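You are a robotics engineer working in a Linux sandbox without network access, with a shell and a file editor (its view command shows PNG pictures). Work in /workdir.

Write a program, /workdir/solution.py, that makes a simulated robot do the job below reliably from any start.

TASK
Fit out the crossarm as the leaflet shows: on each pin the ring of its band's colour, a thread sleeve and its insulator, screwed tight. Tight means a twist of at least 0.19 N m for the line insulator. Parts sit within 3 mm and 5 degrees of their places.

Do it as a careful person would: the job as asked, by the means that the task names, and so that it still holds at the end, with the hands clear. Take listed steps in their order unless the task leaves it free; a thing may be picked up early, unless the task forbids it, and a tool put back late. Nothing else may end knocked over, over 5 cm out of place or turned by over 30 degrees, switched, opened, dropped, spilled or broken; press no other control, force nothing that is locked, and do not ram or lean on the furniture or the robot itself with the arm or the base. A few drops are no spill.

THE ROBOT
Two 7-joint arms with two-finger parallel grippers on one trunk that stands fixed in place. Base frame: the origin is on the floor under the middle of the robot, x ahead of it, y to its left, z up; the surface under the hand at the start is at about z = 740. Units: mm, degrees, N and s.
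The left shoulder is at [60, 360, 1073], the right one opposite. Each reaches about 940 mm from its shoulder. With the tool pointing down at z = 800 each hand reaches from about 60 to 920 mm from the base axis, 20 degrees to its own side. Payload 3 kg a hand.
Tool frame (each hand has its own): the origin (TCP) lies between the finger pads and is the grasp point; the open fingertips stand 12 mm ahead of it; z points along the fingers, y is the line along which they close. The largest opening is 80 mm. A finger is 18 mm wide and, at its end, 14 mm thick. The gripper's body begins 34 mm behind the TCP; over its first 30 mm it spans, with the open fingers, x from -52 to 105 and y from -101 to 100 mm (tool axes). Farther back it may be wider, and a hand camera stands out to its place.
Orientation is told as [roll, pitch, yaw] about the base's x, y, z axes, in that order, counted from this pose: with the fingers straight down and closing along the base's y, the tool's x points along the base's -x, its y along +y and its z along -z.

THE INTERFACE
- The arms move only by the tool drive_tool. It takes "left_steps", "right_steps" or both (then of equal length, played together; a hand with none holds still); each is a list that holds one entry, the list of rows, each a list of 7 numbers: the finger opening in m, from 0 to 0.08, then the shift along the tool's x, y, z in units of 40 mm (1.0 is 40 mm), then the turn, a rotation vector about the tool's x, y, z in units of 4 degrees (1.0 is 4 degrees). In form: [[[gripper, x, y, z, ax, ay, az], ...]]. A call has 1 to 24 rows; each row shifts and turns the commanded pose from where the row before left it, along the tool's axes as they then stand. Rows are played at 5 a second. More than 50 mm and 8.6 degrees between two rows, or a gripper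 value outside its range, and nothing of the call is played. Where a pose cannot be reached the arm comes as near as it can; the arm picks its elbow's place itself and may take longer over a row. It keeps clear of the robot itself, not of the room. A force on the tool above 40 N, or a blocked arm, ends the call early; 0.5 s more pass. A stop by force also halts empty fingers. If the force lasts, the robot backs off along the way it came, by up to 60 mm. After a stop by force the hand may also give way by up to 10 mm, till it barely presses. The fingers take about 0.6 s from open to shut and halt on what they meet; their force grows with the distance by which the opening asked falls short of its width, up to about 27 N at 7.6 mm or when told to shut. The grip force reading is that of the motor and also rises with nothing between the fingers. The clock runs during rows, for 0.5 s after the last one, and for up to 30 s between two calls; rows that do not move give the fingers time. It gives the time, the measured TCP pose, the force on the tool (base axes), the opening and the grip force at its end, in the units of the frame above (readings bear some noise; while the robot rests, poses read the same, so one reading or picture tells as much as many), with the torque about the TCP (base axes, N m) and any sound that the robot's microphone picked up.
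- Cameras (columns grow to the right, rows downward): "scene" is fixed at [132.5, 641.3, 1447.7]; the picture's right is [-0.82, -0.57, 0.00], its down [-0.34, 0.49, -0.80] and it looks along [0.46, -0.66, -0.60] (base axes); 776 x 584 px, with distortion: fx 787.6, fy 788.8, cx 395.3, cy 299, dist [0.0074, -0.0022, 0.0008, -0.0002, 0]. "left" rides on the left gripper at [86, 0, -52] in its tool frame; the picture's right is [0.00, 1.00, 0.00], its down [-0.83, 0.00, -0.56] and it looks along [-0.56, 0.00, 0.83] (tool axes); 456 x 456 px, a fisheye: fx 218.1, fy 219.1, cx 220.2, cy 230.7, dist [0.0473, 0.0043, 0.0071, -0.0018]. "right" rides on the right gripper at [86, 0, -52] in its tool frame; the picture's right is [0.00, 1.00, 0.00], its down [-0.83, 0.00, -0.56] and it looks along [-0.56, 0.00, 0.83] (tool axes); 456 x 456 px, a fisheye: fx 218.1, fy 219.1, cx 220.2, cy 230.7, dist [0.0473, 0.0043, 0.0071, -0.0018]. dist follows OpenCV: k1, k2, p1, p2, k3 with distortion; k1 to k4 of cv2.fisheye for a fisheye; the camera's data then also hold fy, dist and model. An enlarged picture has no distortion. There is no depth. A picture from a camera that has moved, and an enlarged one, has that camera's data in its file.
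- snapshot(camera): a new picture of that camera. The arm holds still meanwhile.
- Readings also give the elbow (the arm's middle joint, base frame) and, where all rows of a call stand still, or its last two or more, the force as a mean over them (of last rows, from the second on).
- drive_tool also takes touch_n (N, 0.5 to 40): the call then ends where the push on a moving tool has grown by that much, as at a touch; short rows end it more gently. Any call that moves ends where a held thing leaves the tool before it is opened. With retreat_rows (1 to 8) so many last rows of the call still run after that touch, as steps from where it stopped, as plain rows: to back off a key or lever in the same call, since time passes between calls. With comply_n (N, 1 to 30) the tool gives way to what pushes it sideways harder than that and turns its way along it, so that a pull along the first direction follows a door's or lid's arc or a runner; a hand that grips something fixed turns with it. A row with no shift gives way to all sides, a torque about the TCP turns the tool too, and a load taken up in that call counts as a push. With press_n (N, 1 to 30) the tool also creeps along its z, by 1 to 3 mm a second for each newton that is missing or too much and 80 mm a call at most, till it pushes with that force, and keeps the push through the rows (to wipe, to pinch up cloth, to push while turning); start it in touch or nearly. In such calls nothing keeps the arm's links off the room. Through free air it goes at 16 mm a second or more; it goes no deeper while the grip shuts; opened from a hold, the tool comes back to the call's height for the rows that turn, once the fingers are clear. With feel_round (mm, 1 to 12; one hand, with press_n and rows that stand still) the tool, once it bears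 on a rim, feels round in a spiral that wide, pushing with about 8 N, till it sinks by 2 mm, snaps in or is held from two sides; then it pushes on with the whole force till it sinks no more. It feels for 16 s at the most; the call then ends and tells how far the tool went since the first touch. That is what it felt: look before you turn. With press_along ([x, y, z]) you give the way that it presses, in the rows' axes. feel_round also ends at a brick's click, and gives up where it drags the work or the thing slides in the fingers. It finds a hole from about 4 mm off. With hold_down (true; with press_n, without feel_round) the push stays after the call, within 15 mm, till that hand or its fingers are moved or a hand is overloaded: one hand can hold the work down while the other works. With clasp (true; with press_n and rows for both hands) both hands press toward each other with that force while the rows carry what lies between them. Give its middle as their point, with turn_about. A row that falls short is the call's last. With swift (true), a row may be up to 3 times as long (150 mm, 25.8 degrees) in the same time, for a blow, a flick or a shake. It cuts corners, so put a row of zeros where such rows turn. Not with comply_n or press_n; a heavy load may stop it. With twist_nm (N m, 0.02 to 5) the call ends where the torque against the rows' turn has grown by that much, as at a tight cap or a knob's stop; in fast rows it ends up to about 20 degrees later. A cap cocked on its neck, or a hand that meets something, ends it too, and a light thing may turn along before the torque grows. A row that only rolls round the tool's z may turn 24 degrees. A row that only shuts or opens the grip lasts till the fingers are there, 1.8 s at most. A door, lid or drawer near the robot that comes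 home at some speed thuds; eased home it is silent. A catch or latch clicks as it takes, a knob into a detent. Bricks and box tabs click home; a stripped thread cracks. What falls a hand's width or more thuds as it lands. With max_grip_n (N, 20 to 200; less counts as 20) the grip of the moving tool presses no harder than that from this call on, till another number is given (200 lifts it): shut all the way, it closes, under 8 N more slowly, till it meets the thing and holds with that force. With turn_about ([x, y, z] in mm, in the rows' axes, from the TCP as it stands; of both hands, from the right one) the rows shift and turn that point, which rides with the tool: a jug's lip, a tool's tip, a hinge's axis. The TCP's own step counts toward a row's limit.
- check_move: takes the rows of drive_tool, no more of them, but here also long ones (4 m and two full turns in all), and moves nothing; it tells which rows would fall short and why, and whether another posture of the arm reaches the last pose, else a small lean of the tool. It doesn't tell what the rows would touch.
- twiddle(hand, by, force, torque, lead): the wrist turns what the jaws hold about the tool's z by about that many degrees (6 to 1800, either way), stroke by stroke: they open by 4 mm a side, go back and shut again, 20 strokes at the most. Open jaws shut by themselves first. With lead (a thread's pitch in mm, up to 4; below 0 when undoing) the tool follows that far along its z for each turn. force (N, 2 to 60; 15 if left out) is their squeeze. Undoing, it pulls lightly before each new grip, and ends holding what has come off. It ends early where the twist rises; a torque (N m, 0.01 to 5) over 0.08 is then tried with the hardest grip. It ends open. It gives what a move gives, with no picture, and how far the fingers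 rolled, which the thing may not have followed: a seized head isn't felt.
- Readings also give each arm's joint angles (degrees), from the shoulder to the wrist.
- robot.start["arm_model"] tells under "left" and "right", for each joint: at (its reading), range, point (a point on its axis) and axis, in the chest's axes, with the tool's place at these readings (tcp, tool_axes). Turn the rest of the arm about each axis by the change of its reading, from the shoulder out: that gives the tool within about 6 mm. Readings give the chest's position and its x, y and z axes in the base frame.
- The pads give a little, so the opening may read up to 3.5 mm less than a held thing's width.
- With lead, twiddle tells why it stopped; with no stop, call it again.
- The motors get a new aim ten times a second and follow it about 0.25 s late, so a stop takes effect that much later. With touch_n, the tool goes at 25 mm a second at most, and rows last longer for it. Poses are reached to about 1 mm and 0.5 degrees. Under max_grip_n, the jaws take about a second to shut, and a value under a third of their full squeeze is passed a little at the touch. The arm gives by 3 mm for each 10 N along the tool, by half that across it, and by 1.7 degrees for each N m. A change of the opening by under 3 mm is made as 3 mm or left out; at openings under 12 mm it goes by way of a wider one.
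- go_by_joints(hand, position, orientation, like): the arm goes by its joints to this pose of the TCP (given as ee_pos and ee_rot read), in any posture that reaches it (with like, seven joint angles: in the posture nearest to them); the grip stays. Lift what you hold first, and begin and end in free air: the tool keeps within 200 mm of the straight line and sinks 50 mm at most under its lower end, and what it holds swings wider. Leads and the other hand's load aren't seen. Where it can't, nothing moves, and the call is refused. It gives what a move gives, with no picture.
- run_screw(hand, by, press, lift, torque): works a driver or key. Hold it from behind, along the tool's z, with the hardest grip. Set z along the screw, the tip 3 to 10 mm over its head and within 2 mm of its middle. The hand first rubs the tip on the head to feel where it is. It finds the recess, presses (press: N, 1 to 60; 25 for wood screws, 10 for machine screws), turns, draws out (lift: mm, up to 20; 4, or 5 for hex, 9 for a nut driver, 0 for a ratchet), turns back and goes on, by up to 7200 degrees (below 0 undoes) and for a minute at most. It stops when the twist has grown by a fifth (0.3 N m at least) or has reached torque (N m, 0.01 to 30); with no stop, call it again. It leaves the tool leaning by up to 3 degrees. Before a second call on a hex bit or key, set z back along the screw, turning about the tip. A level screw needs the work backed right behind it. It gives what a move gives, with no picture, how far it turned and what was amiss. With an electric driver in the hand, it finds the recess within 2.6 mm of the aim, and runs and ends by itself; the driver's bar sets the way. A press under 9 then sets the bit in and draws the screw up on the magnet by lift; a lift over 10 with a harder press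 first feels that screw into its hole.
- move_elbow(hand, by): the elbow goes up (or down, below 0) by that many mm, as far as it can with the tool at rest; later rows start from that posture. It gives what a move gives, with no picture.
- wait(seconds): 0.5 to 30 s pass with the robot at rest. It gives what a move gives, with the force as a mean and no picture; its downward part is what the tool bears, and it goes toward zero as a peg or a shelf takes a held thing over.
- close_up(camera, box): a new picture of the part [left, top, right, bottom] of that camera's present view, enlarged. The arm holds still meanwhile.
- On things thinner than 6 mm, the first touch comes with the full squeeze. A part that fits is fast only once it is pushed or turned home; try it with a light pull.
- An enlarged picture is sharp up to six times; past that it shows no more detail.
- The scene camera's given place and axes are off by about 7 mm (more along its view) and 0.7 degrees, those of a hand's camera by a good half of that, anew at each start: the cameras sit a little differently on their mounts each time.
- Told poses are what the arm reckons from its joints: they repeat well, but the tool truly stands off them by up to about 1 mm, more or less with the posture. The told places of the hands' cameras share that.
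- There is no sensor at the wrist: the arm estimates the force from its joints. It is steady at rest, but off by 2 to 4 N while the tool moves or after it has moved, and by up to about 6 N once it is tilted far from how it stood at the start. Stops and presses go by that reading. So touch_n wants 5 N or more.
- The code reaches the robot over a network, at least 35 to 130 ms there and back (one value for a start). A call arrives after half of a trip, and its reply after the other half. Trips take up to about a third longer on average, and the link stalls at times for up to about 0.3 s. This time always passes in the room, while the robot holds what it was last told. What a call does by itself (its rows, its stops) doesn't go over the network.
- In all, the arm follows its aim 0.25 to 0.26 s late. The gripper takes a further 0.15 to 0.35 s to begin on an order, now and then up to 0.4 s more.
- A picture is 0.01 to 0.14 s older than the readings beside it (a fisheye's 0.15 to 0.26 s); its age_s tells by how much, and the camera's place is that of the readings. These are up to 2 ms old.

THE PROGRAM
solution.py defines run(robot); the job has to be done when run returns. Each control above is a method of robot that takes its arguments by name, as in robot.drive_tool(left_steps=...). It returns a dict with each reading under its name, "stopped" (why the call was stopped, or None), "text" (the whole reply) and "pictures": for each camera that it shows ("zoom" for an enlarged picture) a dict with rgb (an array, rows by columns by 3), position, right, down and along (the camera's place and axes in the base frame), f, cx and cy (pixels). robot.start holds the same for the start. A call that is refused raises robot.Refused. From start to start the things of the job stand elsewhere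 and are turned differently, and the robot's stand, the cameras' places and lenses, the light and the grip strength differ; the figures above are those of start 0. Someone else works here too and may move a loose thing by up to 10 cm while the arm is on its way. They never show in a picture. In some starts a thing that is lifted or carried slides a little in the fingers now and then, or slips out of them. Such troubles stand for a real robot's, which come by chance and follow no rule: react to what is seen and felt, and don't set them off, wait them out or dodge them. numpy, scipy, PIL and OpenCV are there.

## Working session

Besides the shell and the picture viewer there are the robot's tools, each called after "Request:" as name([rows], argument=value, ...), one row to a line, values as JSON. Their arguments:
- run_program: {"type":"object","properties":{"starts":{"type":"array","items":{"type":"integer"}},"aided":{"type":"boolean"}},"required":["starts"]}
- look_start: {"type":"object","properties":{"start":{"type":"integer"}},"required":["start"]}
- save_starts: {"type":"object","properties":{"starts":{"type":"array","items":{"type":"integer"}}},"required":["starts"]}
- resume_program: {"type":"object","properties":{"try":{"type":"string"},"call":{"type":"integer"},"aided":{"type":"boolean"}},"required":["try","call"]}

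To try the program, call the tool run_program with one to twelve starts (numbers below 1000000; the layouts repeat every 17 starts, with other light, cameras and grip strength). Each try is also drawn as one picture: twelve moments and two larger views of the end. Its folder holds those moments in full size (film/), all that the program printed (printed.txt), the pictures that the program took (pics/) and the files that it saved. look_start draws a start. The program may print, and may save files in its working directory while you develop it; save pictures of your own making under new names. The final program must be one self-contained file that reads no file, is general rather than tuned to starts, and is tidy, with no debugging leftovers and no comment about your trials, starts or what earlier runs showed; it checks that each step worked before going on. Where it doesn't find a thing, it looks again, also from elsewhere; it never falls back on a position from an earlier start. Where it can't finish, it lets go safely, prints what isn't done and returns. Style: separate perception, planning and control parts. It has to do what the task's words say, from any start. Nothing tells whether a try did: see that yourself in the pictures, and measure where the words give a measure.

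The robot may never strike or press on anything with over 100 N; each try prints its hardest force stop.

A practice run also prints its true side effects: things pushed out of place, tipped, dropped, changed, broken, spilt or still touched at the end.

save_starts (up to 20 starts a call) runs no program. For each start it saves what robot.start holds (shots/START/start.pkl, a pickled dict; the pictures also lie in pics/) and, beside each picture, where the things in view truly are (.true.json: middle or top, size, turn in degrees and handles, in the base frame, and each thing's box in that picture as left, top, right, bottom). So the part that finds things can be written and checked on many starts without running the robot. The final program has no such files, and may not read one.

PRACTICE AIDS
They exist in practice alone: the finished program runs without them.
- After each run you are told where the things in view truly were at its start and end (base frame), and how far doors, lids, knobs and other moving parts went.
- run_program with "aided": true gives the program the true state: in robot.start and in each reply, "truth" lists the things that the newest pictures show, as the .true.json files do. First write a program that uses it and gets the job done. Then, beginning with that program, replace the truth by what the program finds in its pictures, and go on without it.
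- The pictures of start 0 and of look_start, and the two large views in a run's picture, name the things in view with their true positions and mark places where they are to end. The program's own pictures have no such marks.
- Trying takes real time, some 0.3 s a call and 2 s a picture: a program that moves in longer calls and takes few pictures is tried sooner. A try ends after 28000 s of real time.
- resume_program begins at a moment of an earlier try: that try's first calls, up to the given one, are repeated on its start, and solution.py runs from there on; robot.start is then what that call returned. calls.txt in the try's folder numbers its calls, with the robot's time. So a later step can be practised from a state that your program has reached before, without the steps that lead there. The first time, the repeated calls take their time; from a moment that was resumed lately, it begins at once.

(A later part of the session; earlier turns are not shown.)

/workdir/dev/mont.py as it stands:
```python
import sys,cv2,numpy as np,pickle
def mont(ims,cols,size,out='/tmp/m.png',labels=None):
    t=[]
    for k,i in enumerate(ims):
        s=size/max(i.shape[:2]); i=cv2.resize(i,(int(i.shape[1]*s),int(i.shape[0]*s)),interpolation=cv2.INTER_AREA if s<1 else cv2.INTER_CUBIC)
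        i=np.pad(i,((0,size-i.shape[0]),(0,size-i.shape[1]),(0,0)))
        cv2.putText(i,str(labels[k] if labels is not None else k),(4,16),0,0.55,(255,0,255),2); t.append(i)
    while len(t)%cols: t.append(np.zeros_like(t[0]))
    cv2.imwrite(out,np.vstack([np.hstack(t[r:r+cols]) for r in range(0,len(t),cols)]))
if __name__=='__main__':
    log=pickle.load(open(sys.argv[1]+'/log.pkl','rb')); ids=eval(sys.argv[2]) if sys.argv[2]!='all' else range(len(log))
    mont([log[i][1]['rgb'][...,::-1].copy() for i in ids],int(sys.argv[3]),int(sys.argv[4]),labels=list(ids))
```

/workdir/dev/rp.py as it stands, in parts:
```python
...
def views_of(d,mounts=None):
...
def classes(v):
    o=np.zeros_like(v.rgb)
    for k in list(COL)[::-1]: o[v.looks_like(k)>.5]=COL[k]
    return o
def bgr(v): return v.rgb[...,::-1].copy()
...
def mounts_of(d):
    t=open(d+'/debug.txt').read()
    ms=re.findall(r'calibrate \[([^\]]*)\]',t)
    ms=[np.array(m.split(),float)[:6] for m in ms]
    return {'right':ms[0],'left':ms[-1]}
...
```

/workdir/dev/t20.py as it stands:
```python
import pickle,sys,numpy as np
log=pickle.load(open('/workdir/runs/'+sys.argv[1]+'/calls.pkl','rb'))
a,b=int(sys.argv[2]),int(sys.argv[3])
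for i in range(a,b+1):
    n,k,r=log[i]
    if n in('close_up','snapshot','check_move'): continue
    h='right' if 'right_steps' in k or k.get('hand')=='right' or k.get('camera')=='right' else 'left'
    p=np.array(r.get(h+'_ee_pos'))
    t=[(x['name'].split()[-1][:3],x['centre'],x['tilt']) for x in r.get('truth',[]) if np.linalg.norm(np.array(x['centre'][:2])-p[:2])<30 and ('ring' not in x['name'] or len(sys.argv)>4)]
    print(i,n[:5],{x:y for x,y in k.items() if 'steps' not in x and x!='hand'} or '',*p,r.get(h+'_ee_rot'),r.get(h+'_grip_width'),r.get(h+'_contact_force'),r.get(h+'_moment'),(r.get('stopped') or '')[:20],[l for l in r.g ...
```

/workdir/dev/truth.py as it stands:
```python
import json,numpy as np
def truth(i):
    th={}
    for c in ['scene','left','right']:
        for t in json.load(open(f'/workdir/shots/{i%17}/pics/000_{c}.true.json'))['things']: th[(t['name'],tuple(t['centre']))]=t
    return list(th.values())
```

```bash
cd /workdir/dev; cat src/d_plan.py
```

```text
# ============================================================================
# Planning
# ============================================================================

SIDE = {"left": 1, "right": -1}
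SHOULDER = {hand: np.array([60.0, 360.0 * side, 1073.0]) for hand, side in SIDE.items()}
WRIST_BEHIND, WRIST_ASIDE, WRIST_RADIUS = 207.0, 88.0, 62.0
WRIST_REACH, REACH_COSTS = (200, 290, 665, 700), (6, 0, 0, 2)
ROLL_MIDDLE, ROLL_HALF_RANGE = 45.0, 145.0

GRIP_HEIGHTS = {"ring": (8,), "sleeve": (22, 28), "insulator": (67,)}
STRAIGHT_SIDE = {"ring": (4, 12), "sleeve": (4, 25), "insulator": (63, 70)}     # heights at which pads hold
PITCHES = (0, 10, -10, 20, -20, 30, -30, 40, 50)
RELEASE_Z = {"ring": PIN_STEP - 15, "sleeve": SEAT_Z["sleeve"], "insulator": SEAT_Z["insulator"] + THREAD_LENGTH}
ABOVE_PIN = PIN_TOP + 14
ABOVE_PARTS = TABLE_Z + HEIGHT["insulator"] + 12


def tool_pose(point, yaw, lean=np.zeros(3)):
    """The tool pointing down, turned by yaw, then leaned by a level rotation vector."""
    return Pose(np.array(point, float),
                Rotation.from_rotvec(lean, degrees=True).as_matrix() @ turn(UP, yaw) @ TOOL_DOWN)


def pitched(pose, degrees):
    """The tool swung about the line on which it closes; above 0 its camera rises."""
    return Pose(pose.origin, pose.axes @ turn([0, 1, 0], degrees))


def middle_yaw(hand, point):
    """The yaw at which the wrist's last joint is in the middle of its range."""
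    return bearing(point - SHOULDER[hand]) - SIDE[hand] * ROLL_MIDDLE


def lean_and_yaw(hand, pose):
    lean = shortest_turn(-UP, pose.axis)
    middle = middle_yaw(hand, pose.origin)
    yaw = middle + wrap(bearing(-lean.T @ pose.axes[:, 0]) - middle)
    return Rotation.from_matrix(lean).as_rotvec(degrees=True), yaw


def swing(hand, start, goal, roll=None):
    """Lean and yaw at both ends of a move, so that the wrist rolls the way round that its joint allows."""
    (lean0, yaw0), (lean1, yaw1) = lean_and_yaw(hand, start), lean_and_yaw(hand, goal)
    if roll is not None:
        by_joint = bearing(start.origin - SHOULDER[hand]) + SIDE[hand] * roll
        yaw0 = by_joint + wrap(yaw0 - by_joint)
    if abs(wrap(yaw1 - yaw0)) < 5:
        yaw1 = yaw0 + wrap(yaw1 - yaw0)
    return np.r_[lean0, yaw0], np.r_[lean1, yaw1]


def between(start, goal, angles, shares):
    """Poses at these shares of the way from start to goal; angles is their swing."""
    turns = [angles[0] + share * (angles[1] - angles[0]) for share in shares]
    return [tool_pose(start.origin + share * (goal.origin - start.origin), turned[3], turned[:3])
            for share, turned in zip(shares, turns)]


def wrist_of(hand, pose):
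    flange = pose.origin - WRIST_BEHIND * pose.axis
    inward = SHOULDER[hand] - flange
    return flange + WRIST_ASIDE * unit(inward - (inward @ pose.axis) * pose.axis)


def strain(hand, pose):
    """A cost that grows as a pose nears the arm's limits, and is infinite beyond them."""
    stretch = np.linalg.norm(wrist_of(hand, pose) - SHOULDER[hand])
    if not WRIST_REACH[0] < stretch < WRIST_REACH[-1]:
        return np.inf
    lean, yaw = lean_and_yaw(hand, pose)
    roll, lean = abs(yaw - middle_yaw(hand, pose.origin)) / ROLL_HALF_RANGE, np.linalg.norm(lean)
    if roll > 1 or lean > 100:
        return np.inf
    return roll ** 4 + roll / 4 + lean / 15 + (lean / 45) ** 2 + np.interp(stretch, WRIST_REACH, REACH_COSTS)


def box_surface(low, high, spacing):
    counts = np.ceil((np.array(high) - low) / spacing).astype(int) + 1
    points = np.stack(np.meshgrid(*map(np.linspace, low, high, counts)), -1).reshape(-1, 3)
    return points[np.any(np.isclose(points, low) | np.isclose(points, high), axis=1)]


@lru_cache(maxsize=None)
def hand_points(opening, spacing=8):
    return np.vstack([box_surface(*box, spacing) for box in BODY_BOXES + finger_boxes(opening)])


WRIST_POINTS = lathe([(WRIST_RADIUS * np.cos(a), -WRIST_RADIUS * np.sin(a)) for a in np.linspace(0, 1.5, 9)], 30)


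def arm_points(hand, pose, opening):
    """Points on the hand, the wrist and the end of the forearm."""
    wrist = wrist_of(hand, pose)
    joints = [wrist + along * unit(SHOULDER[hand] - wrist) for along in (0, 70, 140)]
    return np.vstack([pose.apply(hand_points(round(opening)))] + [WRIST_POINTS + joint for joint in joints])


class Terrain:
    """The top of all that is on the table, as a map of heights."""
    CORNER, CELL, CELLS = np.array([100.0, -800.0]), 1.25, np.array([800, 1280])
    MARGIN_COSTS = ((20, 0.0), (12.5, 0.7), (7.5, 2.0), (5, 4.0), (2.5, 10.0))

    def __init__(self, pieces):
        self.heights = np.full(self.CELLS, TABLE_Z, np.float32)
        for piece in sorted(pieces, key=lambda piece: piece[:, 2].max()):
            cv2.fillConvexPoly(self.heights, cv2.convexHull(self._cells(piece)[:, ::-1].copy()), float(piece[:, 2].max()))
        self._grown = {}

    def _cells(self, points):
        return np.clip(np.round((points[:, :2] - self.CORNER) / self.CELL), 0, self.CELLS - 1).astype(np.int32)

    def headroom(self, points, margin):
        """How far the points stay above everything that lies within the margin beside them."""
        if margin not in self._grown:
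            size = 2 * int(margin / self.CELL) + 1
            self._grown[margin] = cv2.dilate(self.heights, np.ones((size, size), np.uint8))
        return (points[:, 2] - self._grown[margin][tuple(self._cells(points).T)]).min()

    def tightness(self, points):
        """A cost that grows as the points come near to things, and is infinite where they touch."""
        return next((cost for margin, cost in self.MARGIN_COSTS if self.headroom(points, margin) > 3), np.inf)

    @cached_property
    def _distances(self):
        return cv2.distanceTransform((self.heights <= TABLE_Z).astype(np.uint8), cv2.DIST_L2, 5) * self.CELL

    def room(self, points):
        """How far the points stay from everything, as seen from above."""
        return self._distances[tuple(self._cells(points).T)].min()

    def open_spots(self, bar):
        """Places between the robot and the crossarm; those with most room and near the middle first."""
        spots = level_grid(np.arange(370, bar.origin[0] - 60, 10.0), np.arange(-400, 401, 10.0), TABLE_Z)
        score = np.minimum(self._distances[tuple(self._cells(spots.reshape(-1, 3)).T)], 150).reshape(spots.shape[:2])
        score = (score > 55) * (score + 100 - 0.3 * np.abs(spots[..., 1]))
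        found = []
        while len(found) < 8 and score.max() > 0:
            found.append(spots[np.unravel_index(score.argmax(), score.shape)])
            score[np.linalg.norm(spots - found[-1], axis=-1) < 70] = 0
        return found


def over(start, goal, height):
    """Up to a height, across, and down to the goal."""
    height = max(height, goal.origin[2])
    return ([start.at_height(height)] * bool(start.origin[2] < height - 3) + [goal.at_height(height)]
            + [goal] * bool(goal.origin[2] < height - 1))


def route(hand, start, goal, opening, terrain, held=None):
    """The poses through which the tool gets to a goal, over whatever is in the way. A held part may swing down."""
    height = goal.origin[2]
    for pose in between(start, goal, swing(hand, start, goal), np.linspace(0, 1, 25)):
        points = arm_points(hand, pose, opening)
        if held:
            hanging = np.vstack(SHAPE[held.kind]) + pose.origin - np.linalg.norm(held.pose.origin) * UP
            points = np.vstack([points, hanging, pose.apply(np.vstack(held.pieces()))])
        spare = min(terrain.headroom(points, 12.5) - 12, points[:, 2].min() - ABOVE_PARTS)
        height = max(height, pose.origin[2] - spare)
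    return over(start, goal, height)


@dataclass(eq=False)
class Move:
    """A way for one hand to take a part and to let it go: on a pin, or else on the table."""
    hand: str
    part: Part
    grip: Pose
    opening: float
    cost: float = 0.0
    release: Pose = None
    pin: Pin = None

    @cached_property
    def held(self):
        """The part in the tool's frame."""
        return replace(self.part, pose=self.grip.inverse() @ self.part.pose)

    @property
    def by_its_ends(self):
        return abs(self.held.pose.axis[1]) > 0.7

    @property
    def width(self):
        return (HEIGHT if self.by_its_ends else GRIP_WIDTH)[self.part.kind]

    @property
    def manner(self):
        """Moves of the same manner can let the part go in the same ways."""
        return self.hand, *np.round(self.held.pose.axis, 1), *np.round(self.held.middle)

    @property
    def target(self):
        """The part's pose where it is let go."""
        return self.release @ self.held.pose

    @property
    def above_part(self):
        return self.grip.at_height(max(ABOVE_PARTS + 20, self.grip.origin[2] + 40))

    @property
    def rise(self):
        """How far above its target the part is brought before it is lowered."""
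        return UP * (ABOVE_PIN - RELEASE_Z[self.part.kind] if self.pin else ABOVE_PARTS - TABLE_Z)

    def is_like(self, other):
        return (self.hand == other.hand and self.pin is other.pin
                and np.linalg.norm(self.part.middle - other.part.middle) < 10)

    def course(self, start, terrain):
        """All poses that the tool goes through."""
        return (route(self.hand, start, self.above_part, self.opening, terrain) + [self.grip]
                + route(self.hand, self.grip, self.release.shifted(self.rise), self.width, terrain, self.held)
                + [self.release])


class Drag(Move):
    """A way to draw a part along the table, with a fingertip on its top."""

    def course(self, start, terrain):
        return route(self.hand, start, self.above_part, self.opening, terrain) + [self.grip, self.release]


class Raising(Move):
    """A way to stand a heavy part up with its foot on the table, so that it cannot swing in the fingers."""

    @cached_property
    def arc(self):
        rim = self.part.pose.apply(lathe(PROFILE[self.part.kind][0][:1]))
        pivot, axis = rim[rim[:, 2].argmin()], self.part.pose.axis
        poses = []
        for angle in np.linspace(0, angle_between(axis, UP), 7)[1:]:
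            motion = Pose(pivot, turn(unit(np.cross(axis, UP)), angle)) @ Pose(-pivot)
            lowest = motion.apply(np.vstack(self.part.pieces()))[:, 2].min()
            poses.append((motion @ self.grip).shifted((TABLE_Z + 1.5 - lowest) * UP))
        return poses

    def course(self, start, terrain):
        return route(self.hand, start, self.above_part, self.opening, terrain) + [self.grip, *self.arc]


def by_cost(moves):
    return sorted((move for move in moves if move.cost < np.inf), key=lambda move: move.cost)


def touches_body(held):
    points = np.vstack(held.pieces())
    return any(np.all((points > np.subtract(low, 3)) & (points < np.add(high, 3)), axis=1).any()
               for low, high in BODY_BOXES)


def above_table(pose):
    """The tool raised, if need be, till its fingertips clear the table."""
    fingertips = pose.apply([(x, 0, FINGER_TIP) for x in (-9, 9)])[:, 2].min()
    return pose.shifted(UP * max(TABLE_Z + 3.5 - fingertips, 0))


def effort(move, pose, terrain):
    """The cost of lowering the hand to a pose from above."""
    if terrain.headroom(pose.apply(hand_points(round(move.opening), 30)), 2.5) <= 3:
        return np.inf
    cost = max(strain(move.hand, pose), strain(move.hand, pose.shifted(110 * UP)))
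    return cost if cost == np.inf else cost + terrain.tightness(arm_points(move.hand, pose, move.opening))


def opening_for(width):
    return max(width + 16, 1.45 * width)


def grips(part):
    """The usual grips on a part, as (the tool's pose, its opening, a cost)."""
    along, width = bearing(part.pose.axis), GRIP_WIDTH[part.kind]
    yaws = (along, along + 180) if part.lies else np.arange(0, 360, 15)
    places = [(height, yaw, width, height / 30) for height in GRIP_HEIGHTS[part.kind] for yaw in yaws]
    if part.lies and part.kind != "insulator":
        places += [(HEIGHT[part.kind] / 2, along + side, HEIGHT[part.kind], 3) for side in (-90, 90)]
    for (height, yaw, width, cost), pitch in itertools.product(places, PITCHES):
        pose = pitched(tool_pose(part.pose.apply([0, 0, height]), yaw), pitch)
        yield above_table(pose.shifted(at_height(pose.axis, 0) * (0 if part.lies else -12))), opening_for(width), cost


def spread(count, *ranges):
    """So many sets of values, spread evenly over their ranges."""
    return qmc.scale(qmc.Halton(len(ranges), scramble=False).random(count), *zip(*ranges))


def cramped_grips(part):
    """Grips for tight places: leaned any way, barely opened, and with the tips or the edges of the pads."""
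    low, high = STRAIGHT_SIDE[part.kind]
    for lean, toward, height, across, deep in spread(3000, (0.1, 55), (-360, 360), (low, 2 * high - low), (-6, 6), (0, 12)):
        pointing = turn(heading(toward), lean) @ -UP
        closing = unit(np.cross(pointing, part.pose.axis)) * np.copysign(1, toward)
        pose = Pose(part.pose.apply(UP * min(height, high)), np.c_[np.cross(closing, pointing), closing, pointing])
        yield pose @ Pose(np.array([across, 0, -min(deep, 9)])), GRIP_WIDTH[part.kind] + 8, 4 + deep / 8


def grasps(part, terrain, hands=HANDS, cramped=True):
    """All ways to take a part from the table, the easiest first."""
    def feasible(options):
        moves = (Move(hand, part, *option) for option in options for hand in hands)
        moves = by_cost(replace(move, cost=move.cost + effort(move, move.grip, terrain)) for move in moves)
        return [move for move in moves if not touches_body(move.held)]

    found = feasible(grips(part))
    if cramped and (not found or found[0].cost > 10):
        found += feasible(cramped_grips(part))[:10]
    return by_cost(found)


def ways_out(part, terrain):
    """The shifts by which a part can slide without rolling away, the most promising first."""
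    def promise(shift):
        can_be_taken = bool(grasps(replace(part, pose=part.pose.shifted(shift)), terrain, cramped=False))
        return can_be_taken, min(terrain.room(outline + shift), 20) - shift[0] / 5 + np.linalg.norm(shift) / 25

    along = bearing(part.pose.axis)
    directions = along + np.array([0, -14, 14, 180, 166, 194]) if part.lies else range(0, 360, 30)
    outline = np.vstack(part.pieces()) * [1, 1, 0]
    now = terrain.room(outline)
    shifts = [length * heading(direction) for direction in directions for length in (25, 50)]
    shifts = [shift for shift in shifts
              if min(terrain.room(outline + share * shift) for share in (0.25, 0.5, 0.75, 1)) >= min(now, 2)]
    return sorted(shifts, key=promise, reverse=True)


def drags(bench, part):
    """Ways to draw a part out of a tight place, the easiest first."""
    terrain, points = Terrain(bench.pieces(part)), np.vstack(part.pieces())
    top = points[points[:, 2] > points[:, 2].max() - 0.3].mean(0)
    touches = []
    for lean, toward, yaw, across, finger in spread(1200, (0, 20), (0, 360), (0, 360), (-5, 5), (-1.5, 1.5)):
        pose, opening = tool_pose(top, yaw, lean * heading(toward)), 80 * abs(round(finger))
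        pose = pose @ Pose(np.array([across, 47 * round(finger), -FINGER_TIP]))
        moves = (Drag(hand, part, pose, opening, lean / 4 + abs(across) / 4 + opening / 20) for hand in HANDS)
        touches += [replace(move, cost=move.cost + effort(move, pose, terrain)) for move in moves]
    for shift in ways_out(part, terrain):
        found = by_cost(replace(move, release=move.grip.shifted(shift), cost=move.cost + max(
            effort(move, move.grip.shifted(share * shift), terrain) for share in (0.25, 0.5, 0.75, 1)))
            for move in by_cost(touches)[:60])
        if found:
            return found
    return []


def all_round(pose, point):
    """The pose turned about the upright through a point, in steps."""
    return [Pose(point, turn(UP, yaw)) @ pose.shifted(-point) for yaw in range(0, 360, 15)]


def releases_on_pin(move, pin):
    if move.by_its_ends or move.hand not in pin.seen_by:
        return []
    foot = at_height(pin.place(move.hand), RELEASE_Z[move.part.kind])
    return [(pose, 0) for pose in all_round(Pose(foot) @ move.held.pose.inverse(), foot)]


def releases_on_table(move, spot):
    """The tool's poses at which its part stands or lies at a spot, or nearly so, each with a cost."""
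    found = []
    for pitch in range(-40, 56, 5):
        pose = pitched(tool_pose(np.zeros(3), 0), pitch)
        part = replace(move.held, pose=pose @ move.held.pose)
        tilt = angle_between(part.pose.axis, UP)
        askew = min(abs(tilt - resting_tilt) for resting_tilt in RESTING_TILTS[part.kind])
        if askew < 12:
            lowest = at_height(part.middle, np.vstack(part.pieces())[:, 2].min())
            cost = askew / 3 + 3 * (tilt > 45) + 30 * (tilt > 135)
            found += [(turned, cost) for turned in all_round(above_table(pose.shifted(spot - lowest)), spot)]
    return found


def with_releases(moves, releases, terrain, pin=None):
    """The moves, each continued to the best few of the poses that releases(move) gives."""
    best, found = {}, []
    for move in moves:
        if move.manner not in best:
            costs = [(cost + effort(move, pose, terrain), pose) for pose, cost in releases(move)]
            best[move.manner] = sorted(costs, key=lambda option: option[0])[:6]
        found += [replace(move, cost=move.cost + cost, release=pose, pin=pin) for cost, pose in best[move.manner]]
    return by_cost(found)


def settled(move):
    """The part as it comes to rest when a move lets it go on the table."""
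    part = replace(move.part, pose=move.target)
    tilt = min(RESTING_TILTS[part.kind], key=lambda tilt: abs(tilt - angle_between(part.pose.axis, UP)))
    return replace(part, pose=resting(part.kind, part.middle, tilt, bearing(part.pose.axis)))


def raisings(bench, part):
    terrain, found = Terrain(bench.pieces(part)), []
    for grasp in grasps(part, terrain, cramped=False):
        move = Raising(grasp.hand, part, grasp.grip, grasp.opening)
        move.release = move.arc[-1]
        move.cost = grasp.cost + max(effort(move, pose, terrain) for pose in move.arc)
        if min(terrain.room(pose.apply(np.vstack(move.held.pieces()))) for pose in move.arc[1:]) > 4:
            found.append(move)
    return by_cost(found)


def direct_moves(bench, part, pin):
    """Moves that take a part onto its pin, or that stand it up if it is an insulator that lies."""
    if part.lies and part.kind == "insulator":
        return raisings(bench, part)
    moves = grasps(part, Terrain(bench.pieces(part)), list(pin.seen_by))
    return with_releases(moves, lambda move: releases_on_pin(move, pin), Terrain(bench.pieces(part, pin)), pin)


def moves_aside(bench, part, pin=None):
    """Moves that take a part to an open spot; with a pin, such that it can go on toward that pin from there."""
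    terrain = Terrain(bench.pieces(part))
    moves, rest = grasps(part, terrain), replace(bench, parts=[other for other in bench.parts if other is not part])
    for spot in Terrain(bench.pieces()).open_spots(bench.bar) if pin is None else terrain.open_spots(bench.bar):
        found, onward = with_releases(moves, lambda move: releases_on_table(move, spot), terrain), {}
        for move in found if pin else ():
            lie = tuple(np.round(move.target.axis * 3))
            if lie not in onward:
                onward[lie] = min((on.cost for on in direct_moves(rest, settled(move), pin)), default=np.inf)
            move.cost += onward[lie]
        if by_cost(found):
            return by_cost(found)
    return []


def neighbours(bench, place, but):
    """The loose parts that the hand could meet while it works at a place, the nearest first."""
    apart = {part: np.linalg.norm((part.middle - place)[:2]) for part in bench.parts if part is not but}
    return sorted((part for part in apart if apart[part] < 190), key=apart.get)


def ease_of_taking(part, pieces):
    return min((move.cost for move in grasps(part, Terrain(pieces), cramped=False)), default=np.inf)


def hemmed_in_by(bench, pin, part):
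    """A loose part that would be hard to take once this part is on the pin; or None."""
    later = replace(pin, mounted=pin.mounted + [part.kind]).pieces()
    for other in neighbours(bench, pin.place(), part):
        pieces = bench.pieces(part, other)
        if ease_of_taking(other, pieces + later) > max(ease_of_taking(other, pieces) + 3, 10):
            return other
    return None


def candidates(bench, pin, kind):
    """The loose parts that suit a pin. Like parts go to their pins in the order in which they stand."""
    colour, along = pin.colour_for(kind), bench.bar.axes[:, 0]
    waiting = [other for other in bench.pins if other.colour_for(kind) == colour and kind not in other.done]
    parts = sorted((part for part in bench.parts if part.colour == colour), key=lambda part: part.middle @ along)
    if len(parts) == len(waiting):
        return np.roll(parts, -waiting.index(pin)).tolist()
    return sorted(parts, key=lambda part: np.linalg.norm(part.middle - pin.place()))


def plans(bench, part, pin):
    """Lists of moves that bring a part nearer to its pin, the most direct list first."""
    direct = direct_moves(bench, part, pin)
    in_the_way = hemmed_in_by(bench, pin, part) if direct else None
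    if in_the_way:
        yield moves_aside(bench, in_the_way)
    yield [move for move in direct if move.cost < 18]
    yield by_cost(direct + moves_aside(bench, part, pin))
    yield moves_aside(bench, part)
    yield drags(bench, part)
    blockers = neighbours(bench, part.middle, part)
    for blocker in sorted(blockers, key=lambda other: ease_of_taking(part, bench.pieces(part, other)) == np.inf):
        yield moves_aside(bench, blocker)


def look_poses(hand, part, near, terrain):
    """Poses from which a hand sees a part well, those most like the pose near first.

    A part that lies is best seen from the side of one of its ends.
    """
    top, found = at_height(part.middle, TABLE_Z + 130 + HEIGHT[part.kind] / 2), []
    for yaw, pitch in itertools.product(range(0, 360, 30), (0, 15, -15, 30)):
        pose = pitched(tool_pose(top - 60 * part.lies * heading(yaw), yaw), pitch)
        pose = pose.shifted(UP * max(12 - terrain.headroom(arm_points(hand, pose, 80), 12.5), 0))
        camera = pose.apply(CAMERA_IN_TOOL)
        rim = at_height(part.middle, TABLE_Z + 4) + lathe([(RADIUS[part.kind], 0)], 12)
        rays = rim[:, None] + np.linspace(0.05, 0.8, 40)[:, None] * (camera - rim)[:, None]
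        blocked = np.mean([terrain.headroom(ray, 0) < 0 for ray in rays])
        sidelong = part.lies * ramp(abs(unit(camera - part.middle) @ part.pose.axis), 0.55, 0.2)
        unlike = np.degrees(Rotation.from_matrix(pose.axes @ near.axes.T).magnitude())
        found.append((strain(hand, pose) + 8 * blocked + 6 * sidelong + unlike / 90
                      + (pose.origin[2] - top[2]) / 60, pose))
    return [pose for cost, pose in sorted(found, key=lambda option: option[0]) if cost < np.inf]
```

```bash
cd /workdir/dev; sed -n 43,64p ../runs/025_start39/debug.txt | cut -c1-170; python3 t20.py 025_start39 155 190 | cut -c1-215; echo; sed -n 5,12p ../runs/025_start41/debug.txt | cut -c1-170
```

```text
[149] examine orange [-0.09 -1.11  0.  ] [609.31 -87.91 755.5 ] 1.0 T:[0.7, -0.1, -0.5]/0
[149] bore 0.91 0.5 0.3
[155] pick right orange 2.35 20.3 [0.18 0.51 0.9 ] 10 10 pin  T:[1.7, -0.1, 0.5]/0
[157] hold orange 0.51 [-6.56 -0.01  6.52] 18 MOVED T:[0.8, 0.8, -0.0]/1 0
[159] hold orange 0.65 [ 0.  -0.7  0. ] 0  T:[-3.2, -6.8, 4.0]/19 0
[164] lowered sleeve True 20.19 [0.5 0.9 2.5]
[165] felt sleeve 17.59 [-0.8 -0.7  3.6]
[167] hold orange 0.66 [-0.  0. -0.] 0  T:[-3.3, -7.2, 2.9]/19 0
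[172] lowered sleeve True 21.4 [0.3 0.2 2.4]
[173] felt sleeve 17.72 [-0.4 -0.6  3.1]
[175] hold orange 0.62 [-1.01 -0.    1.3 ] 3  T:[-4.3, -6.5, 3.5]/19 0
[180] lowered sleeve True 21.39 [ 0.7 -0.3  2. ]
[181] felt sleeve 17.86 [-0.8  0.2  2.4]
[181] TROUBLE work_on ['red', 'sleeve'] the sleeve did not go onto the red pin 
[183] hold orange 0.62 [0.18 0.7  0.98] 0  T:[1.3, 0.4, -1.4]/1 0
[194] examine orange [-1.89 -0.06  0.  ] [611.2  -87.85 755.5 ] 1.0 T:[0.8, -0.2, -0.5]/0
[194] bore 0.91 0.5 0.3
[199] pick right orange 2.35 20.3 [-0.21  0.35  0.1 ] 10 10 pin  T:[0.8, -0.2, 0.5]/0
[201] hold orange 0.52 [-0. -0. -0.] 0  T:[0.5, -0.3, -0.1]/0 0
[202] lowered sleeve True 0.1 [ 0.4 -0.5  3.1]
[207] on pin q 0.84
[207] on pin sleeve -1.0 T:[0.3, -0.3, -0.5]/0
155 drive  607.4 -87.4 762.9 [0.1, -9.6, 0.1] 20.3 [1.1, 0.1, 1.5] [-0.01, 0.2, 0.02]   [('sle', [611.0, -88.0, 756.0], 0)]
156 drive  668.2 -231.5 916.4 [0.1, -10.3, 59.6] 20.3 [-0.2, 0.3, 1.6] [-0.05, 0.12, 0.04]   [('sle', [670.0, -229.0, 909.0], 1)]
158 drive  662.7 -240.5 918.1 [0.3, -28.1, 59.9] 20.3 [0.3, 0.9, 1.7] [-0.22, 0.17, 0.01]   [('sle', [666.0, -236.0, 912.0], 19)]
160 drive  662.7 -240.5 918.3 [0.2, -28.0, 59.9] 20.3 [0.3, 0.8, 1.6] [-0.2, 0.17, 0.02]   [('sle', [666.0, -236.0, 913.0], 19)]
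161 drive  663.3 -241.6 918.4 [0.2, -28.1, 59.9] 20.3 [0.1, 1.2, 1.3] [-0.25, 0.17, 0.07]   [('sle', [666.0, -237.0, 913.0], 19)]
162 drive  662.9 -240.4 918.4 [0.2, -28.0, 59.9] 20.3 [0.1, 0.6, 1.2] [-0.2, 0.15, 0.11]   [('sle', [666.0, -236.0, 913.0], 19)]
163 drive  663.4 -241.6 918.3 [0.2, -28.1, 59.9] 20.3 [-0.1, 1.2, 1.3] [-0.23, 0.15, 0.09]   [('sle', [666.0, -237.0, 912.0], 19)]
164 drive {'touch_n': 6.0} 664.1 -239.7 896.7 [0.0, -28.5, 60.1] 20.3 [0.5, 0.9, 2.5] [-0.15, 0.16, 0.17] stopped in row 10 (r  [('sle', [667.0, -235.0, 891.0], 19)]
165 drive {'press_n': 9.0, 'press_along': [0.4771587602596085, -2.7755575615628914e-17, 0.8788171126619655], 'feel_round': 3.5} 664.9 -238.1 894.3 [0.1, -27.6, 59.3] 19.9 [-0.8, -0.7, 3.6] [-0.06, 0.05, 0.06] stoppe
166 drive  663.7 -241.0 918.2 [-0.3, -28.1, 60.0] 19.9 [0.2, 1.1, 0.2] [-0.18, 0.01, 0.14]   [('sle', [667.0, -237.0, 912.0], 19)]
168 drive  663.7 -241.0 918.1 [-0.3, -28.1, 60.0] 19.9 [0.0, 1.2, 0.2] [-0.18, 0.0, 0.12]   [('sle', [667.0, -237.0, 912.0], 19)]
169 drive  662.2 -240.6 918.1 [-0.3, -28.1, 60.0] 19.9 [0.7, 0.3, 0.7] [-0.13, 0.07, 0.16]   [('sle', [665.0, -236.0, 912.0], 19)]
170 drive  663.6 -240.7 918.2 [-0.3, -28.1, 60.0] 19.9 [0.0, 0.0, 1.4] [-0.2, 0.12, 0.06]   [('sle', [667.0, -237.0, 912.0], 19)]
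171 drive  662.8 -241.6 917.9 [-0.3, -28.1, 60.0] 19.9 [0.8, 0.2, 1.7] [-0.26, 0.19, 0.07]   [('sle', [666.0, -237.0, 912.0], 19)]
172 drive {'touch_n': 6.0} 663.0 -240.9 898.0 [-0.3, -28.1, 60.0] 19.9 [0.3, 0.2, 2.4] [-0.19, 0.16, 0.11] stopped in row 10 (r  [('sle', [666.0, -236.0, 892.0], 19)]
173 drive {'press_n': 9.0, 'press_along': [0.47101188121941007, 0.004618784365192002, 0.8821147740408505], 'feel_round': 3.5} 664.9 -238.4 894.3 [0.1, -28.2, 59.8] 19.9 [-0.4, -0.6, 3.1] [-0.12, 0.18, 0.18] stopped 
174 drive  663.8 -240.7 918.6 [0.1, -28.2, 59.7] 19.9 [0.3, 0.3, 0.4] [-0.22, 0.18, 0.07]   [('sle', [667.0, -236.0, 913.0], 19)]
176 drive  662.8 -241.4 918.4 [0.1, -28.2, 59.7] 19.9 [0.5, 0.6, 0.7] [-0.26, 0.22, 0.0]   [('sle', [666.0, -237.0, 913.0], 19)]
177 drive  663.6 -240.7 918.2 [0.1, -28.2, 59.7] 19.9 [-0.2, -0.6, 1.1] [-0.19, 0.14, -0.04]   [('sle', [667.0, -236.0, 913.0], 19)]
178 drive  662.8 -241.3 918.5 [0.1, -28.2, 59.7] 19.9 [0.3, -0.5, 1.6] [-0.2, 0.17, 0.0]   [('sle', [666.0, -237.0, 913.0], 19)]
179 drive  663.4 -240.8 918.5 [0.1, -28.2, 59.7] 19.9 [-0.1, -0.6, 1.2] [-0.14, 0.19, 0.02]   [('sle', [667.0, -236.0, 912.0], 19)]
180 drive {'touch_n': 6.0} 662.8 -241.1 897.9 [0.0, -28.5, 59.8] 19.9 [0.7, -0.3, 2.0] [-0.14, 0.17, 0.14] stopped in row 10 (r  [('sle', [666.0, -236.0, 892.0], 19)]
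181 drive {'press_n': 9.0, 'press_along': [0.47715876025960835, -0.0, 0.8788171126619653], 'feel_round': 3.5} 664.8 -238.5 894.3 [0.7, -28.8, 59.8] 19.9 [-0.8, 0.2, 2.4] [-0.16, 0.09, 0.07] stopped in row 4 (ri  [('
182 drive  607.6 -88.4 858.9 [-0.2, -10.1, 0.2] 19.9 [0.0, 0.3, 1.7] [-0.14, 0.14, 0.07]   [('sle', [611.0, -89.0, 852.0], 1)]
184 drive  607.5 -88.0 858.8 [-0.2, -10.0, 0.2] 19.9 [0.7, 0.0, 1.6] [-0.1, 0.24, 0.06]   [('sle', [611.0, -88.0, 851.0], 1)]
185 drive {'touch_n': 6.0} 608.6 -88.0 763.0 [-0.1, -10.1, 0.2] 19.9 [0.8, 0.7, 4.2] [-0.11, 0.22, 0.13]   [('sle', [612.0, -88.0, 756.0], 1)]
186 drive  608.2 -88.0 761.8 [-0.1, -10.1, 0.2] 37.1 [1.7, 0.4, 0.4] [-0.11, 0.24, 0.11]   [('sle', [612.0, -88.0, 755.0], 0)]
187 drive  608.1 -88.2 922.7 [-0.1, -10.0, 0.2] 37.1 [0.9, -0.3, 0.4] [-0.09, 0.18, 0.01]   [('sle', [612.0, -88.0, 755.0], 0)]
188 drive  608.6 -88.9 1009.2 [-0.1, -10.0, 0.2] 37.1 [1.0, -0.7, -0.2] [-0.03, 0.15, 0.09]   [('sle', [612.0, -88.0, 755.0], 0)]
189 drive  608.2 -88.5 1009.6 [-0.1, -10.1, 0.2] 80.0 [1.1, -0.9, 0.5] [0.0, 0.19, 0.04]   [('sle', [612.0, -88.0, 755.0], 0)]

[56] parts [('brown', [485.0, -252.0], 0.78), ('brown', [751.0, -393.0], 0.75), ('brown', [685.0, 361.0], 0.71), ('white', [755.0, 203.0], 0.72), ('orange', [600.0, -409.
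[59] examine yellow [ 0.01 -0.6   0.  ] [476.19   6.62 748.  ] 1.0 T:[-0.2, 0.4, 0.0]/0
[67] pick left yellow 0.31 0.0 [-0.19 -0.42  0.8 ] 0 0 pin  T:[67.8, -40.6, 0.0]/0
[67] TROUBLE work_on ['yellow', 'ring'] the fingers did not get the ring 
[74] examine yellow [-0.52 -0.38  0.  ] [497.56 103.41 748.  ] 1.0 T:[-0.6, 0.6, 0.0]/0
[80] pick left yellow 0.47 35.1 [-0.06  0.49  0.2 ] 0 0 pin  T:[-0.6, 0.6, 0.0]/0
[82] hold yellow 0.78 [-0. -0.  1.] 0  T:[-0.3, 0.6, -0.2]/0 0
[87] lowered ring False -0.9 [ 0.1 -0.9  0.9]
```

```bash
cd /workdir/dev; cat src/c_parts.py; cat src/b_view.py | sed -n 1,140p
```

```text
def contrast(view, part, hidden):
    """How well a part's colour ends at its outline, and which share of that outline is visible."""
    points, normals = outline(view, part.pose, SHAPE[part.kind], 40)
    pixels, depth = view.project(part.pose.apply(points)), max(2.5 * view.pixels_per_mm(part.middle), 1.5)
    inner, outer = pixels - depth * normals, pixels + depth * normals
    visible = view.shows(inner, hidden) & view.shows(outer, hidden)
    if not visible.any():
        return 0.0, 0.0
    looks = view.looks_like(part.colour)
    return (sample(looks, inner) - sample(looks, outer))[visible].mean(), visible.sum() / max(len(visible), 40)


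def spot_part(view, colour, place, hidden):
    """The standing part near a place that fits a wide view best."""
    kind = KIND_OF[colour]
    part = Part(colour, resting(kind, place))
    points, normals = outline(view, part.pose, SHAPE[kind], 40)
    scale = view.pixels_per_mm(part.middle)
    shift = best_shift(view, view.project(part.pose.apply(points)), normals, colour,
                       (0.5 * RADIUS[kind] + 3) * scale, max(2.5 * scale, 1.5), hidden)
    part.pose = resting(kind, view.on_level(view.project(part.middle) + shift, part.middle[2]))
    sharp, visible = contrast(view, part, hidden)
    part.quality = sharp * min(visible / 0.8, 1) * np.interp(scale, (0.3, 0.6, 1.2), (0.5, 0.9, 1))
    return part


def note_parts(bench, view):
    """Bring the bench's list of loose parts up to date with a wide view."""
    hidden, cell = view.silhouette(bench.fixed_pieces(), grow=3), 3.0
    for kind in STEPS[::-1]:
        grid = level_grid(np.arange(200, 1000, cell), np.arange(-720, 720, cell), TABLE_Z + HEIGHT[kind] / 2)
        pixels, size = view.project(grid), 2 * int(0.8 * RADIUS[kind] / cell) + 1
        usable = view.shows(pixels, hidden) & (np.linalg.norm(grid - view.camera.origin, axis=-1) < 620)
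        covered = []
        for colour in (colour for colour in KIND_OF if KIND_OF[colour] == kind):
            seen = sample(view.looks_like(colour), pixels) * usable
            score = cv2.blur(seen, (size, size)) - cv2.blur(seen, (4 * size + 1, 4 * size + 1))
            found = [spot_part(view, colour, place, hidden) for place, _ in peaks(score, grid, 6, 0.25, size)]
            known = [part for part in bench.parts if part.colour == colour]
            for part in known:
                sharp, visible = contrast(view, part, hidden)
                if visible > 0.7 and view.pixels_per_mm(part.middle) > 0.5:
                    part.quality = min(part.quality, sharp + 0.1)
            kept = []
            for part in sorted(found + known, key=lambda part: -part.quality):
                if part.quality > 0.2 and all(np.linalg.norm(part.middle - other.middle) > 1.7 * RADIUS[kind]
                                              for other in kept):
                    kept.append(part)
            kept = kept[:bench.still_loose(colour)]
            bench.parts = [part for part in bench.parts if part not in known] + kept
            covered += [piece for part in kept for piece in part.pieces()]
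        if kind == "insulator":
            hidden = hidden | view.silhouette(covered, grow=1)


def fit_part(looks, colour, placed, spread, search):
    """Fit a part to close views, given as (view, hidden). placed(unknowns) is its pose."""
    shape, unknowns = SHAPE[KIND_OF[colour]], np.zeros(len(spread))

    def misses(unknowns):
        pose = placed(unknowns)
        return np.concatenate([edges.misses(pose) for edges in traced])

    for reach, shift, slack in ((3, search, 1.0), (3, 0, 0.6), (1.5, 0, 0.4)):
        pose = placed(unknowns)
        traced = [trace(view, pose, *outline(view, pose, shape), reach, colour, hidden, shift) for view, hidden in looks]
        unknowns = fit(misses, np.array(spread, float), unknowns, slack)
    tolerance = 0.5 + RADIUS[KIND_OF[colour]] / 60
    agree = (np.abs(misses(unknowns)) < tolerance).sum() / max(sum(edges.sought for edges in traced), 35 * len(looks))
    return Part(colour, placed(unknowns), agree)


def is_reversed(views, sleeve):
    """Whether a sleeve's open end is where its flat top is taken to be: the bore is shaded unevenly."""
    def facing(view):
        return unit(view.camera.origin - sleeve.middle) @ sleeve.pose.axis

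    view = max(views, key=lambda view: abs(facing(view)))
    sees_top = facing(view) > 0
    disc = lathe([(radius, HEIGHT["sleeve"] * sees_top) for radius in (2, 4, 6)], 24)
    shade = np.log(sample(view.smooth, view.project(sleeve.pose.apply(disc)))[:, 0] + 6)
    slope = np.c_[disc[:, :2], np.ones(len(disc))]
    uneven = shade - slope @ np.linalg.lstsq(slope, shade, rcond=None)[0]
    DBG("bore", facing(view), round(float(shade.std() * 100), 1), round(float(uneven.std() * 100), 1))
    return (shade.std() > 0.065 and uneven.std() > 0.015) == sees_top


def fit_resting(looks, part, tilts):
    """The pose on the table, among those with these tilts, that fits close views of a part best."""
    fits = []
    for tilt in tilts:
        for direction in range(0, 360, 30) if tilt % 180 else [0]:
            fits.append(fit_part(looks, part.colour, lambda change: resting(
                part.kind, part.middle + at_height(change, 0), tilt, direction + change[2]),
                (15, 15, 20), search=0.5 * RADIUS[part.kind] + 6))
    return max(fits, key=lambda fitted: fitted.quality)


def support(view, colour, pixels, normals, scale):
    """How clearly a part of this colour ends at an outline, for each of an array of outlines."""
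    gap = max(0.6 * scale, 1.5) * normals
    inner, outer = sample(view.smooth, pixels - gap), sample(view.smooth, pixels + gap)
    step = np.linalg.norm(inner - outer, axis=-1) / (np.linalg.norm(inner + outer, axis=-1) / 2 + 25)
    within, beyond = (sample(view.looks_like(colour), pixels + way * gap) for way in (-5, 2.5))
    visible = view.shows(pixels - 2 * gap) & view.shows(pixels + 2 * gap)
    clear = ramp(step, 0.03, 0.15) * (1 - 0.8 * beyond) * (0.5 + 0.5 * within)
    return (clear * visible).sum(-1) / (visible.sum(-1) + 8)


def best_match(view, colour, pose, shifts, doubt=0.0):
    """The part in this pose, moved by the shift that the view supports most once its doubt is taken off."""
    points, normals = outline(view, pose, SHAPE[KIND_OF[colour]], 50)
    pixels = view.project(pose.apply(points) + shifts[:, None])
    score = support(view, colour, pixels, normals, view.pixels_per_mm(Part(colour, pose).middle)) - doubt
    return Part(colour, pose.shifted(shifts[score.argmax()]), score.max())


def fit_held(view, held):
    """A held part in the tool's frame: it may have slid between the pads, or swung about the line between them."""
    closing = view.tool.axes[:, 1]
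    slides = np.array(list(itertools.product(np.arange(-3, 16.0), np.arange(-12, 13.0), (-0.7, 0, 0.7))))
    shifts = slides @ [-UP, np.cross(UP, closing), closing]
    matches = []
    for swing in range(-30, 31, 3):
        change = np.sqrt((slides[:, 0] / 6) ** 2 + (slides[:, 1] / 3) ** 2 + (swing / 8) ** 2)
        pose = view.tool @ Pose(np.zeros(3), turn([0, 1, 0], swing)) @ held.pose
        matches.append(best_match(view, held.colour, pose, shifts, doubt=0.3 * change / (change + 2)))
    best = max(matches, key=lambda match: match.quality)
    return replace(best, pose=view.tool.inverse() @ best.pose)


def ring_height(view, colour, place):
    """How high the foot of a ring on a pin is, from the near rim of its hole; or None."""
    toward = bearing(view.camera.origin - place)
    rim = np.array([heading(toward + angle) for angle in np.linspace(-45, 45, 15)]) * RING_HOLE + 15 * UP
    heights = np.arange(BAR_TOP - 30, PIN_TOP - 16, 0.5)
    points = rim + np.array([at_height(place, z) for z in heights])[:, None]
    steel, ring = ([sample(view.chroma, view.project(points + way * dz * UP)) for dz in (1.5, 4, 7, 10)]
                   for way in (1, -1))
    step = (np.mean(ring, 0) - np.max(steel, 0)).mean(1) * view.share(colour, points - 5 * UP)[0]
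    height = heights[step.argmax()] if step.max() > 0.12 else 0
    DBG("ring step", step.max(), height)
    return height if height > BAR_TOP - 4 else None


def height_on_pin(view, colour, place):
    """How high the foot of a part on a pin is; None if the view shows no such part there."""
    kind, play = KIND_OF[colour], (-1.2, -0.6, 0, 0.6, 1.2)
    if kind == "ring":
        return ring_height(view, colour, place)
    matches = []
    for z in np.arange(SEAT_Z[kind] - 4, PIN_TOP + 4, 8):
        shifts = np.array(list(itertools.product(play, play, np.arange(-4, 4, 0.5))))
        matches.append(best_match(view, colour, Pose(at_height(place, z)), shifts,
                                  doubt=0.03 * np.linalg.norm(shifts[:, :2], axis=1)))
    best = max(matches, key=lambda match: match.quality)
    DBG("on pin q", best.quality)
    return best.pose.origin[2] if best.quality > 0.38 else None
# ============================================================================
# Perception
# ============================================================================

def ramp(value, zero, one):
    return np.clip((value - zero) / (one - zero), 0, 1)


# How much a pixel looks like a material, from 0 to 1. a is log(red / green),
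# b is log(green / blue) and v is log(brightness), all relative to the table.
LOOKS_LIKE = {
    "yellow": lambda a, b, v: np.minimum(ramp(b, 0.15, 0.5), ramp(np.abs(a) - 0.15 * b, 0.2, 0.08)),
    "green": lambda a, b, v: np.minimum(ramp(a, -0.13, -0.35), ramp(b, -0.2, -0.05)),
    "blue": lambda a, b, v: ramp(b + 0.4 * a, -0.35, -0.6) * (a < 0.05) * (b < -0.3),
    "red": lambda a, b, v: np.minimum(ramp(a, 0.15, 0.45), np.maximum(
        ramp(b - 0.45 * a, -0.2, -0.3), ramp(v + 0.3 * a, -0.25, -0.1) * (b < 0.03))),
    "orange": lambda a, b, v: np.minimum.reduce([ramp(a - 0.15 * b, 0.08, 0.26), ramp(b, 0.05, 0.2), np.maximum(
        ramp(v + 1.2 * a, 0.15, 0.35), ramp(b, 0.45, 0.6))]),
    "brown": lambda a, b, v: np.minimum.reduce([ramp(a, 0.1, 0.26), ramp(v + 1.2 * a, 0.45, 0.25),
                                                ramp(b, 0.65, 0.5), ramp(b - 0.45 * a, -0.35, -0.25)]),
    "white": lambda a, b, v: np.minimum.reduce([ramp(b + 0.2 * np.maximum(v, -0.4), -0.03, -0.11),
                                                ramp(b, -0.45, -0.35), ramp(np.abs(a + 0.04), 0.2, 0.12),
                                                ramp(v, -1.0, -0.75)]),
    "table": lambda a, b, v: np.minimum.reduce([ramp(np.abs(b + 0.1 * np.maximum(v, -0.5)), 0.12, 0.06),
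                                                ramp(np.abs(a - 0.01), 0.12, 0.07), ramp(v, -0.9, -0.6)]),
}


def sample(image, pixels):
    """Bilinear look-up at an array of (column, row)."""
    flat = np.asarray(pixels, np.float32).reshape(-1, 2)
    if not len(flat):
        return np.zeros(np.shape(pixels)[:-1] + image.shape[2:], image.dtype)
    rows = np.resize(flat, (-(-len(flat) // 512), 512, 2))
    out = cv2.remap(image, rows, None, cv2.INTER_LINEAR, borderMode=cv2.BORDER_REPLICATE)
    return out.reshape(-1, *image.shape[2:])[:len(flat)].reshape(np.shape(pixels)[:-1] + image.shape[2:])


class View:
    """A picture with its camera. mount corrects where the camera sits (shift, turn)."""

    def __init__(self, picture, tool=None, opening=0.0, mount=np.zeros(6), table_colour=None):
        self.picture, self.tool, self.opening = picture, tool, opening
        self.rgb = picture["rgb"]
        self.size = np.array(self.rgb.shape[1::-1])
        self.fisheye = picture.get("model") == "fisheye"
        self.focal = np.array([picture["f"], picture.get("fy", picture["f"])])
        self.centre = np.array([picture["cx"], picture["cy"]])
        axes = np.array([picture["right"], picture["down"], picture["along"]], float).T
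        self.told = Pose(np.array(picture["position"], float), Rotation.from_matrix(axes).as_matrix())
        self.set_mount(mount)
        self._looks = {}
        self.table_colour = self._measure_table() if table_colour is None else table_colour

    def set_mount(self, mount):
        self.camera = self.told @ Pose(mount[:3], Rotation.from_rotvec(mount[3:], degrees=True).as_matrix())

    def _bend(self, angle):
        k = self.picture["dist"]
        return angle * (1 + k[0] * angle ** 2 + k[1] * angle ** 4 + k[2] * angle ** 6 + k[3] * angle ** 8)

    def project(self, points):
        seen = self.camera.local(points)
        if self.fisheye:
            off = np.maximum(np.hypot(seen[..., 0], seen[..., 1]), 1e-9)
            scale = self._bend(np.minimum(np.arctan2(off, seen[..., 2]), 1.7)) / off
        else:
            scale = 1 / np.maximum(seen[..., 2], 1.0)
        return seen[..., :2] * scale[..., None] * self.focal + self.centre

    def on_level(self, pixels, z):
        """Where the rays of these pixels meet the level z."""
        flat = (np.asarray(pixels, float) - self.centre) / self.focal
        if self.fisheye:
            off = np.maximum(np.linalg.norm(flat, axis=-1, keepdims=True), 1e-9)
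            angles = np.linspace(0, 1.5, 300)
            flat = flat * np.tan(np.interp(off, self._bend(angles), angles)) / off
        rays = np.concatenate([flat, np.ones_like(flat[..., :1])], -1) @ self.camera.axes.T
        return self.camera.origin + rays * (z - self.camera.origin[2]) / np.minimum(rays[..., 2:], -1e-3)

    def pixels_per_mm(self, point):
        return self.focal[0] / np.linalg.norm(point - self.camera.origin)

    @cached_property
    def smooth(self):
        return cv2.GaussianBlur(self.rgb.astype(np.float32), (0, 0), 0.6 if "model" in self.picture else 1.0)

    @cached_property
    def _log_colour(self):
        logs = np.log(self.smooth + 6)
        return np.stack([logs[..., 0] - logs[..., 1], logs[..., 1] - logs[..., 2], logs.max(-1)], -1)

    @cached_property
    def chroma(self):
        return np.ptp(np.log(self.smooth + 6), axis=-1)

    def _measure_table(self):
        """The table's colour, as the commonest beige where the table should be."""
        grid = np.mgrid[250:900:12, -550:550:12].reshape(2, -1).T
        pixels = self.project(np.c_[grid, np.full(len(grid), TABLE_Z)])
        colours = sample(self._log_colour, pixels[self.shows(pixels)])
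        beige = colours[(np.abs(colours[:, 0] - 0.11) < 0.17) & (np.abs(colours[:, 1] - 0.28) < 0.2)]
        if len(beige) < 50:
            return np.array([0.11, 0.27, 5.0])
        bright = beige[beige[:, 2] > np.percentile(beige[:, 2], 25)]
        return np.median(bright[bright[:, 1] > np.percentile(bright[:, 1], 25)], 0)

    def looks_like(self, material):
        if material not in self._looks:
            relative = np.moveaxis(self._log_colour - self.table_colour, -1, 0)
            self._looks[material] = LOOKS_LIKE[material](*relative).astype(np.float32)
        return self._looks[material]

    def hull(self, piece):
        """The outline of a convex piece; long edges bend in a fisheye, so they are divided."""
        if self.fisheye and len(piece) <= 12:
            t = np.linspace(0, 1, 13)[:, None, None, None]
            piece = (piece[:, None] * t + piece[None] * (1 - t)).reshape(-1, 3)
        if not self.fisheye:
            piece = self._in_front(piece)
        if len(piece) < 3:
            return np.zeros((0, 2), np.float32)
        return cv2.convexHull(np.clip(self.project(piece), -2e4, 2e4).astype(np.float32))[:, 0]

    def _in_front(self, piece, near=15.0):
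        """The part of a convex piece that lies before the camera."""
        depth = self.camera.local(piece)[:, 2] - near
        before, behind = depth > 0, depth <= 0
        if not behind.any() or len(piece) > 12:
            return piece[before]
        share = depth[before, None] / (depth[before, None] - depth[None, behind])
        cuts = piece[before, None] + share[..., None] * (piece[None, behind] - piece[before, None])
        return np.vstack([piece[before], cuts.reshape(-1, 3)])

    def silhouette(self, pieces, grow=0):
        mask = np.zeros(self.rgb.shape[:2], np.uint8)
        for piece in pieces:
            for slab in self._slabs(piece):
                hull = self.hull(slab)
                if len(hull):
```

```bash
cd /workdir/dev; cat mk_holds.py; python3 - <<'E'
exec(open('rp.py').read())
d='/workdir/runs/025_start39'
V=views_of(d,mounts_of(d))
mont([bgr(V[i]) for i in (157,159,183,201)]+[classes(V[i]) for i in (157,159,183,201)],4,380)
E
```

```text
# collect in-hand views with the hold as picked and the truth
from rp import *
out=[]
for d in sorted(glob.glob('/workdir/runs/%s_start*'%sys.argv[1])):
    V=views_of(d,mounts_of(d)); log=pickle.load(open(d+'/calls.pkl','rb'))
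    ev=sorted(dbg(d,'pick')+dbg(d,'hold'),key=lambda e:e[0])
    for i,l in ev:
        w=l.split()
        if w[1]=='pick':
            r=log[i][2]; h=w[2]; tool=Pose(np.array(r[h+'_ee_pos']),rot(r[h+'_ee_rot'])); kind=KIND_OF[w[3]]
            t=min([x for x in r['truth'] if kind in x['name']],key=lambda x:np.linalg.norm(x['centre']-tool.origin))
            ex=[l2 for j,l2 in dbg(d,'examine ') if j<i][-1]
            mid=np.array(re.findall(r'\[([^\]]*)\]',ex)[2].split(),float)
            hold=tool.inverse()@Pose(at_height(mid,740)) if t['tilt']<5 else None
        elif hold is not None:
            v=V[i]; t=min([x for x in log[i][2]['truth'] if kind in x['name']],key=lambda x:np.linalg.norm(x['centre']-v.tool.origin))
            out.append(dict(run=d[-10:],call=i,colour=w[2],view=v,hold=hold,centre=np.array(t['centre']),tilt=t['tilt']))
pickle.dump([{**o,'view':(o['view'].picture,o['view'].tool.origin,o['view'].tool.axes,o['view'].opening,mounts_of('/workdir/runs/'+o['run'])[o['view'].hand],o['view'].table_colour),'hold':(o['hold'].origin,o['hold'].axes)} for o in out],open('holds_%s.pkl'%sys.argv[1],'wb'))
print(len(out))
```

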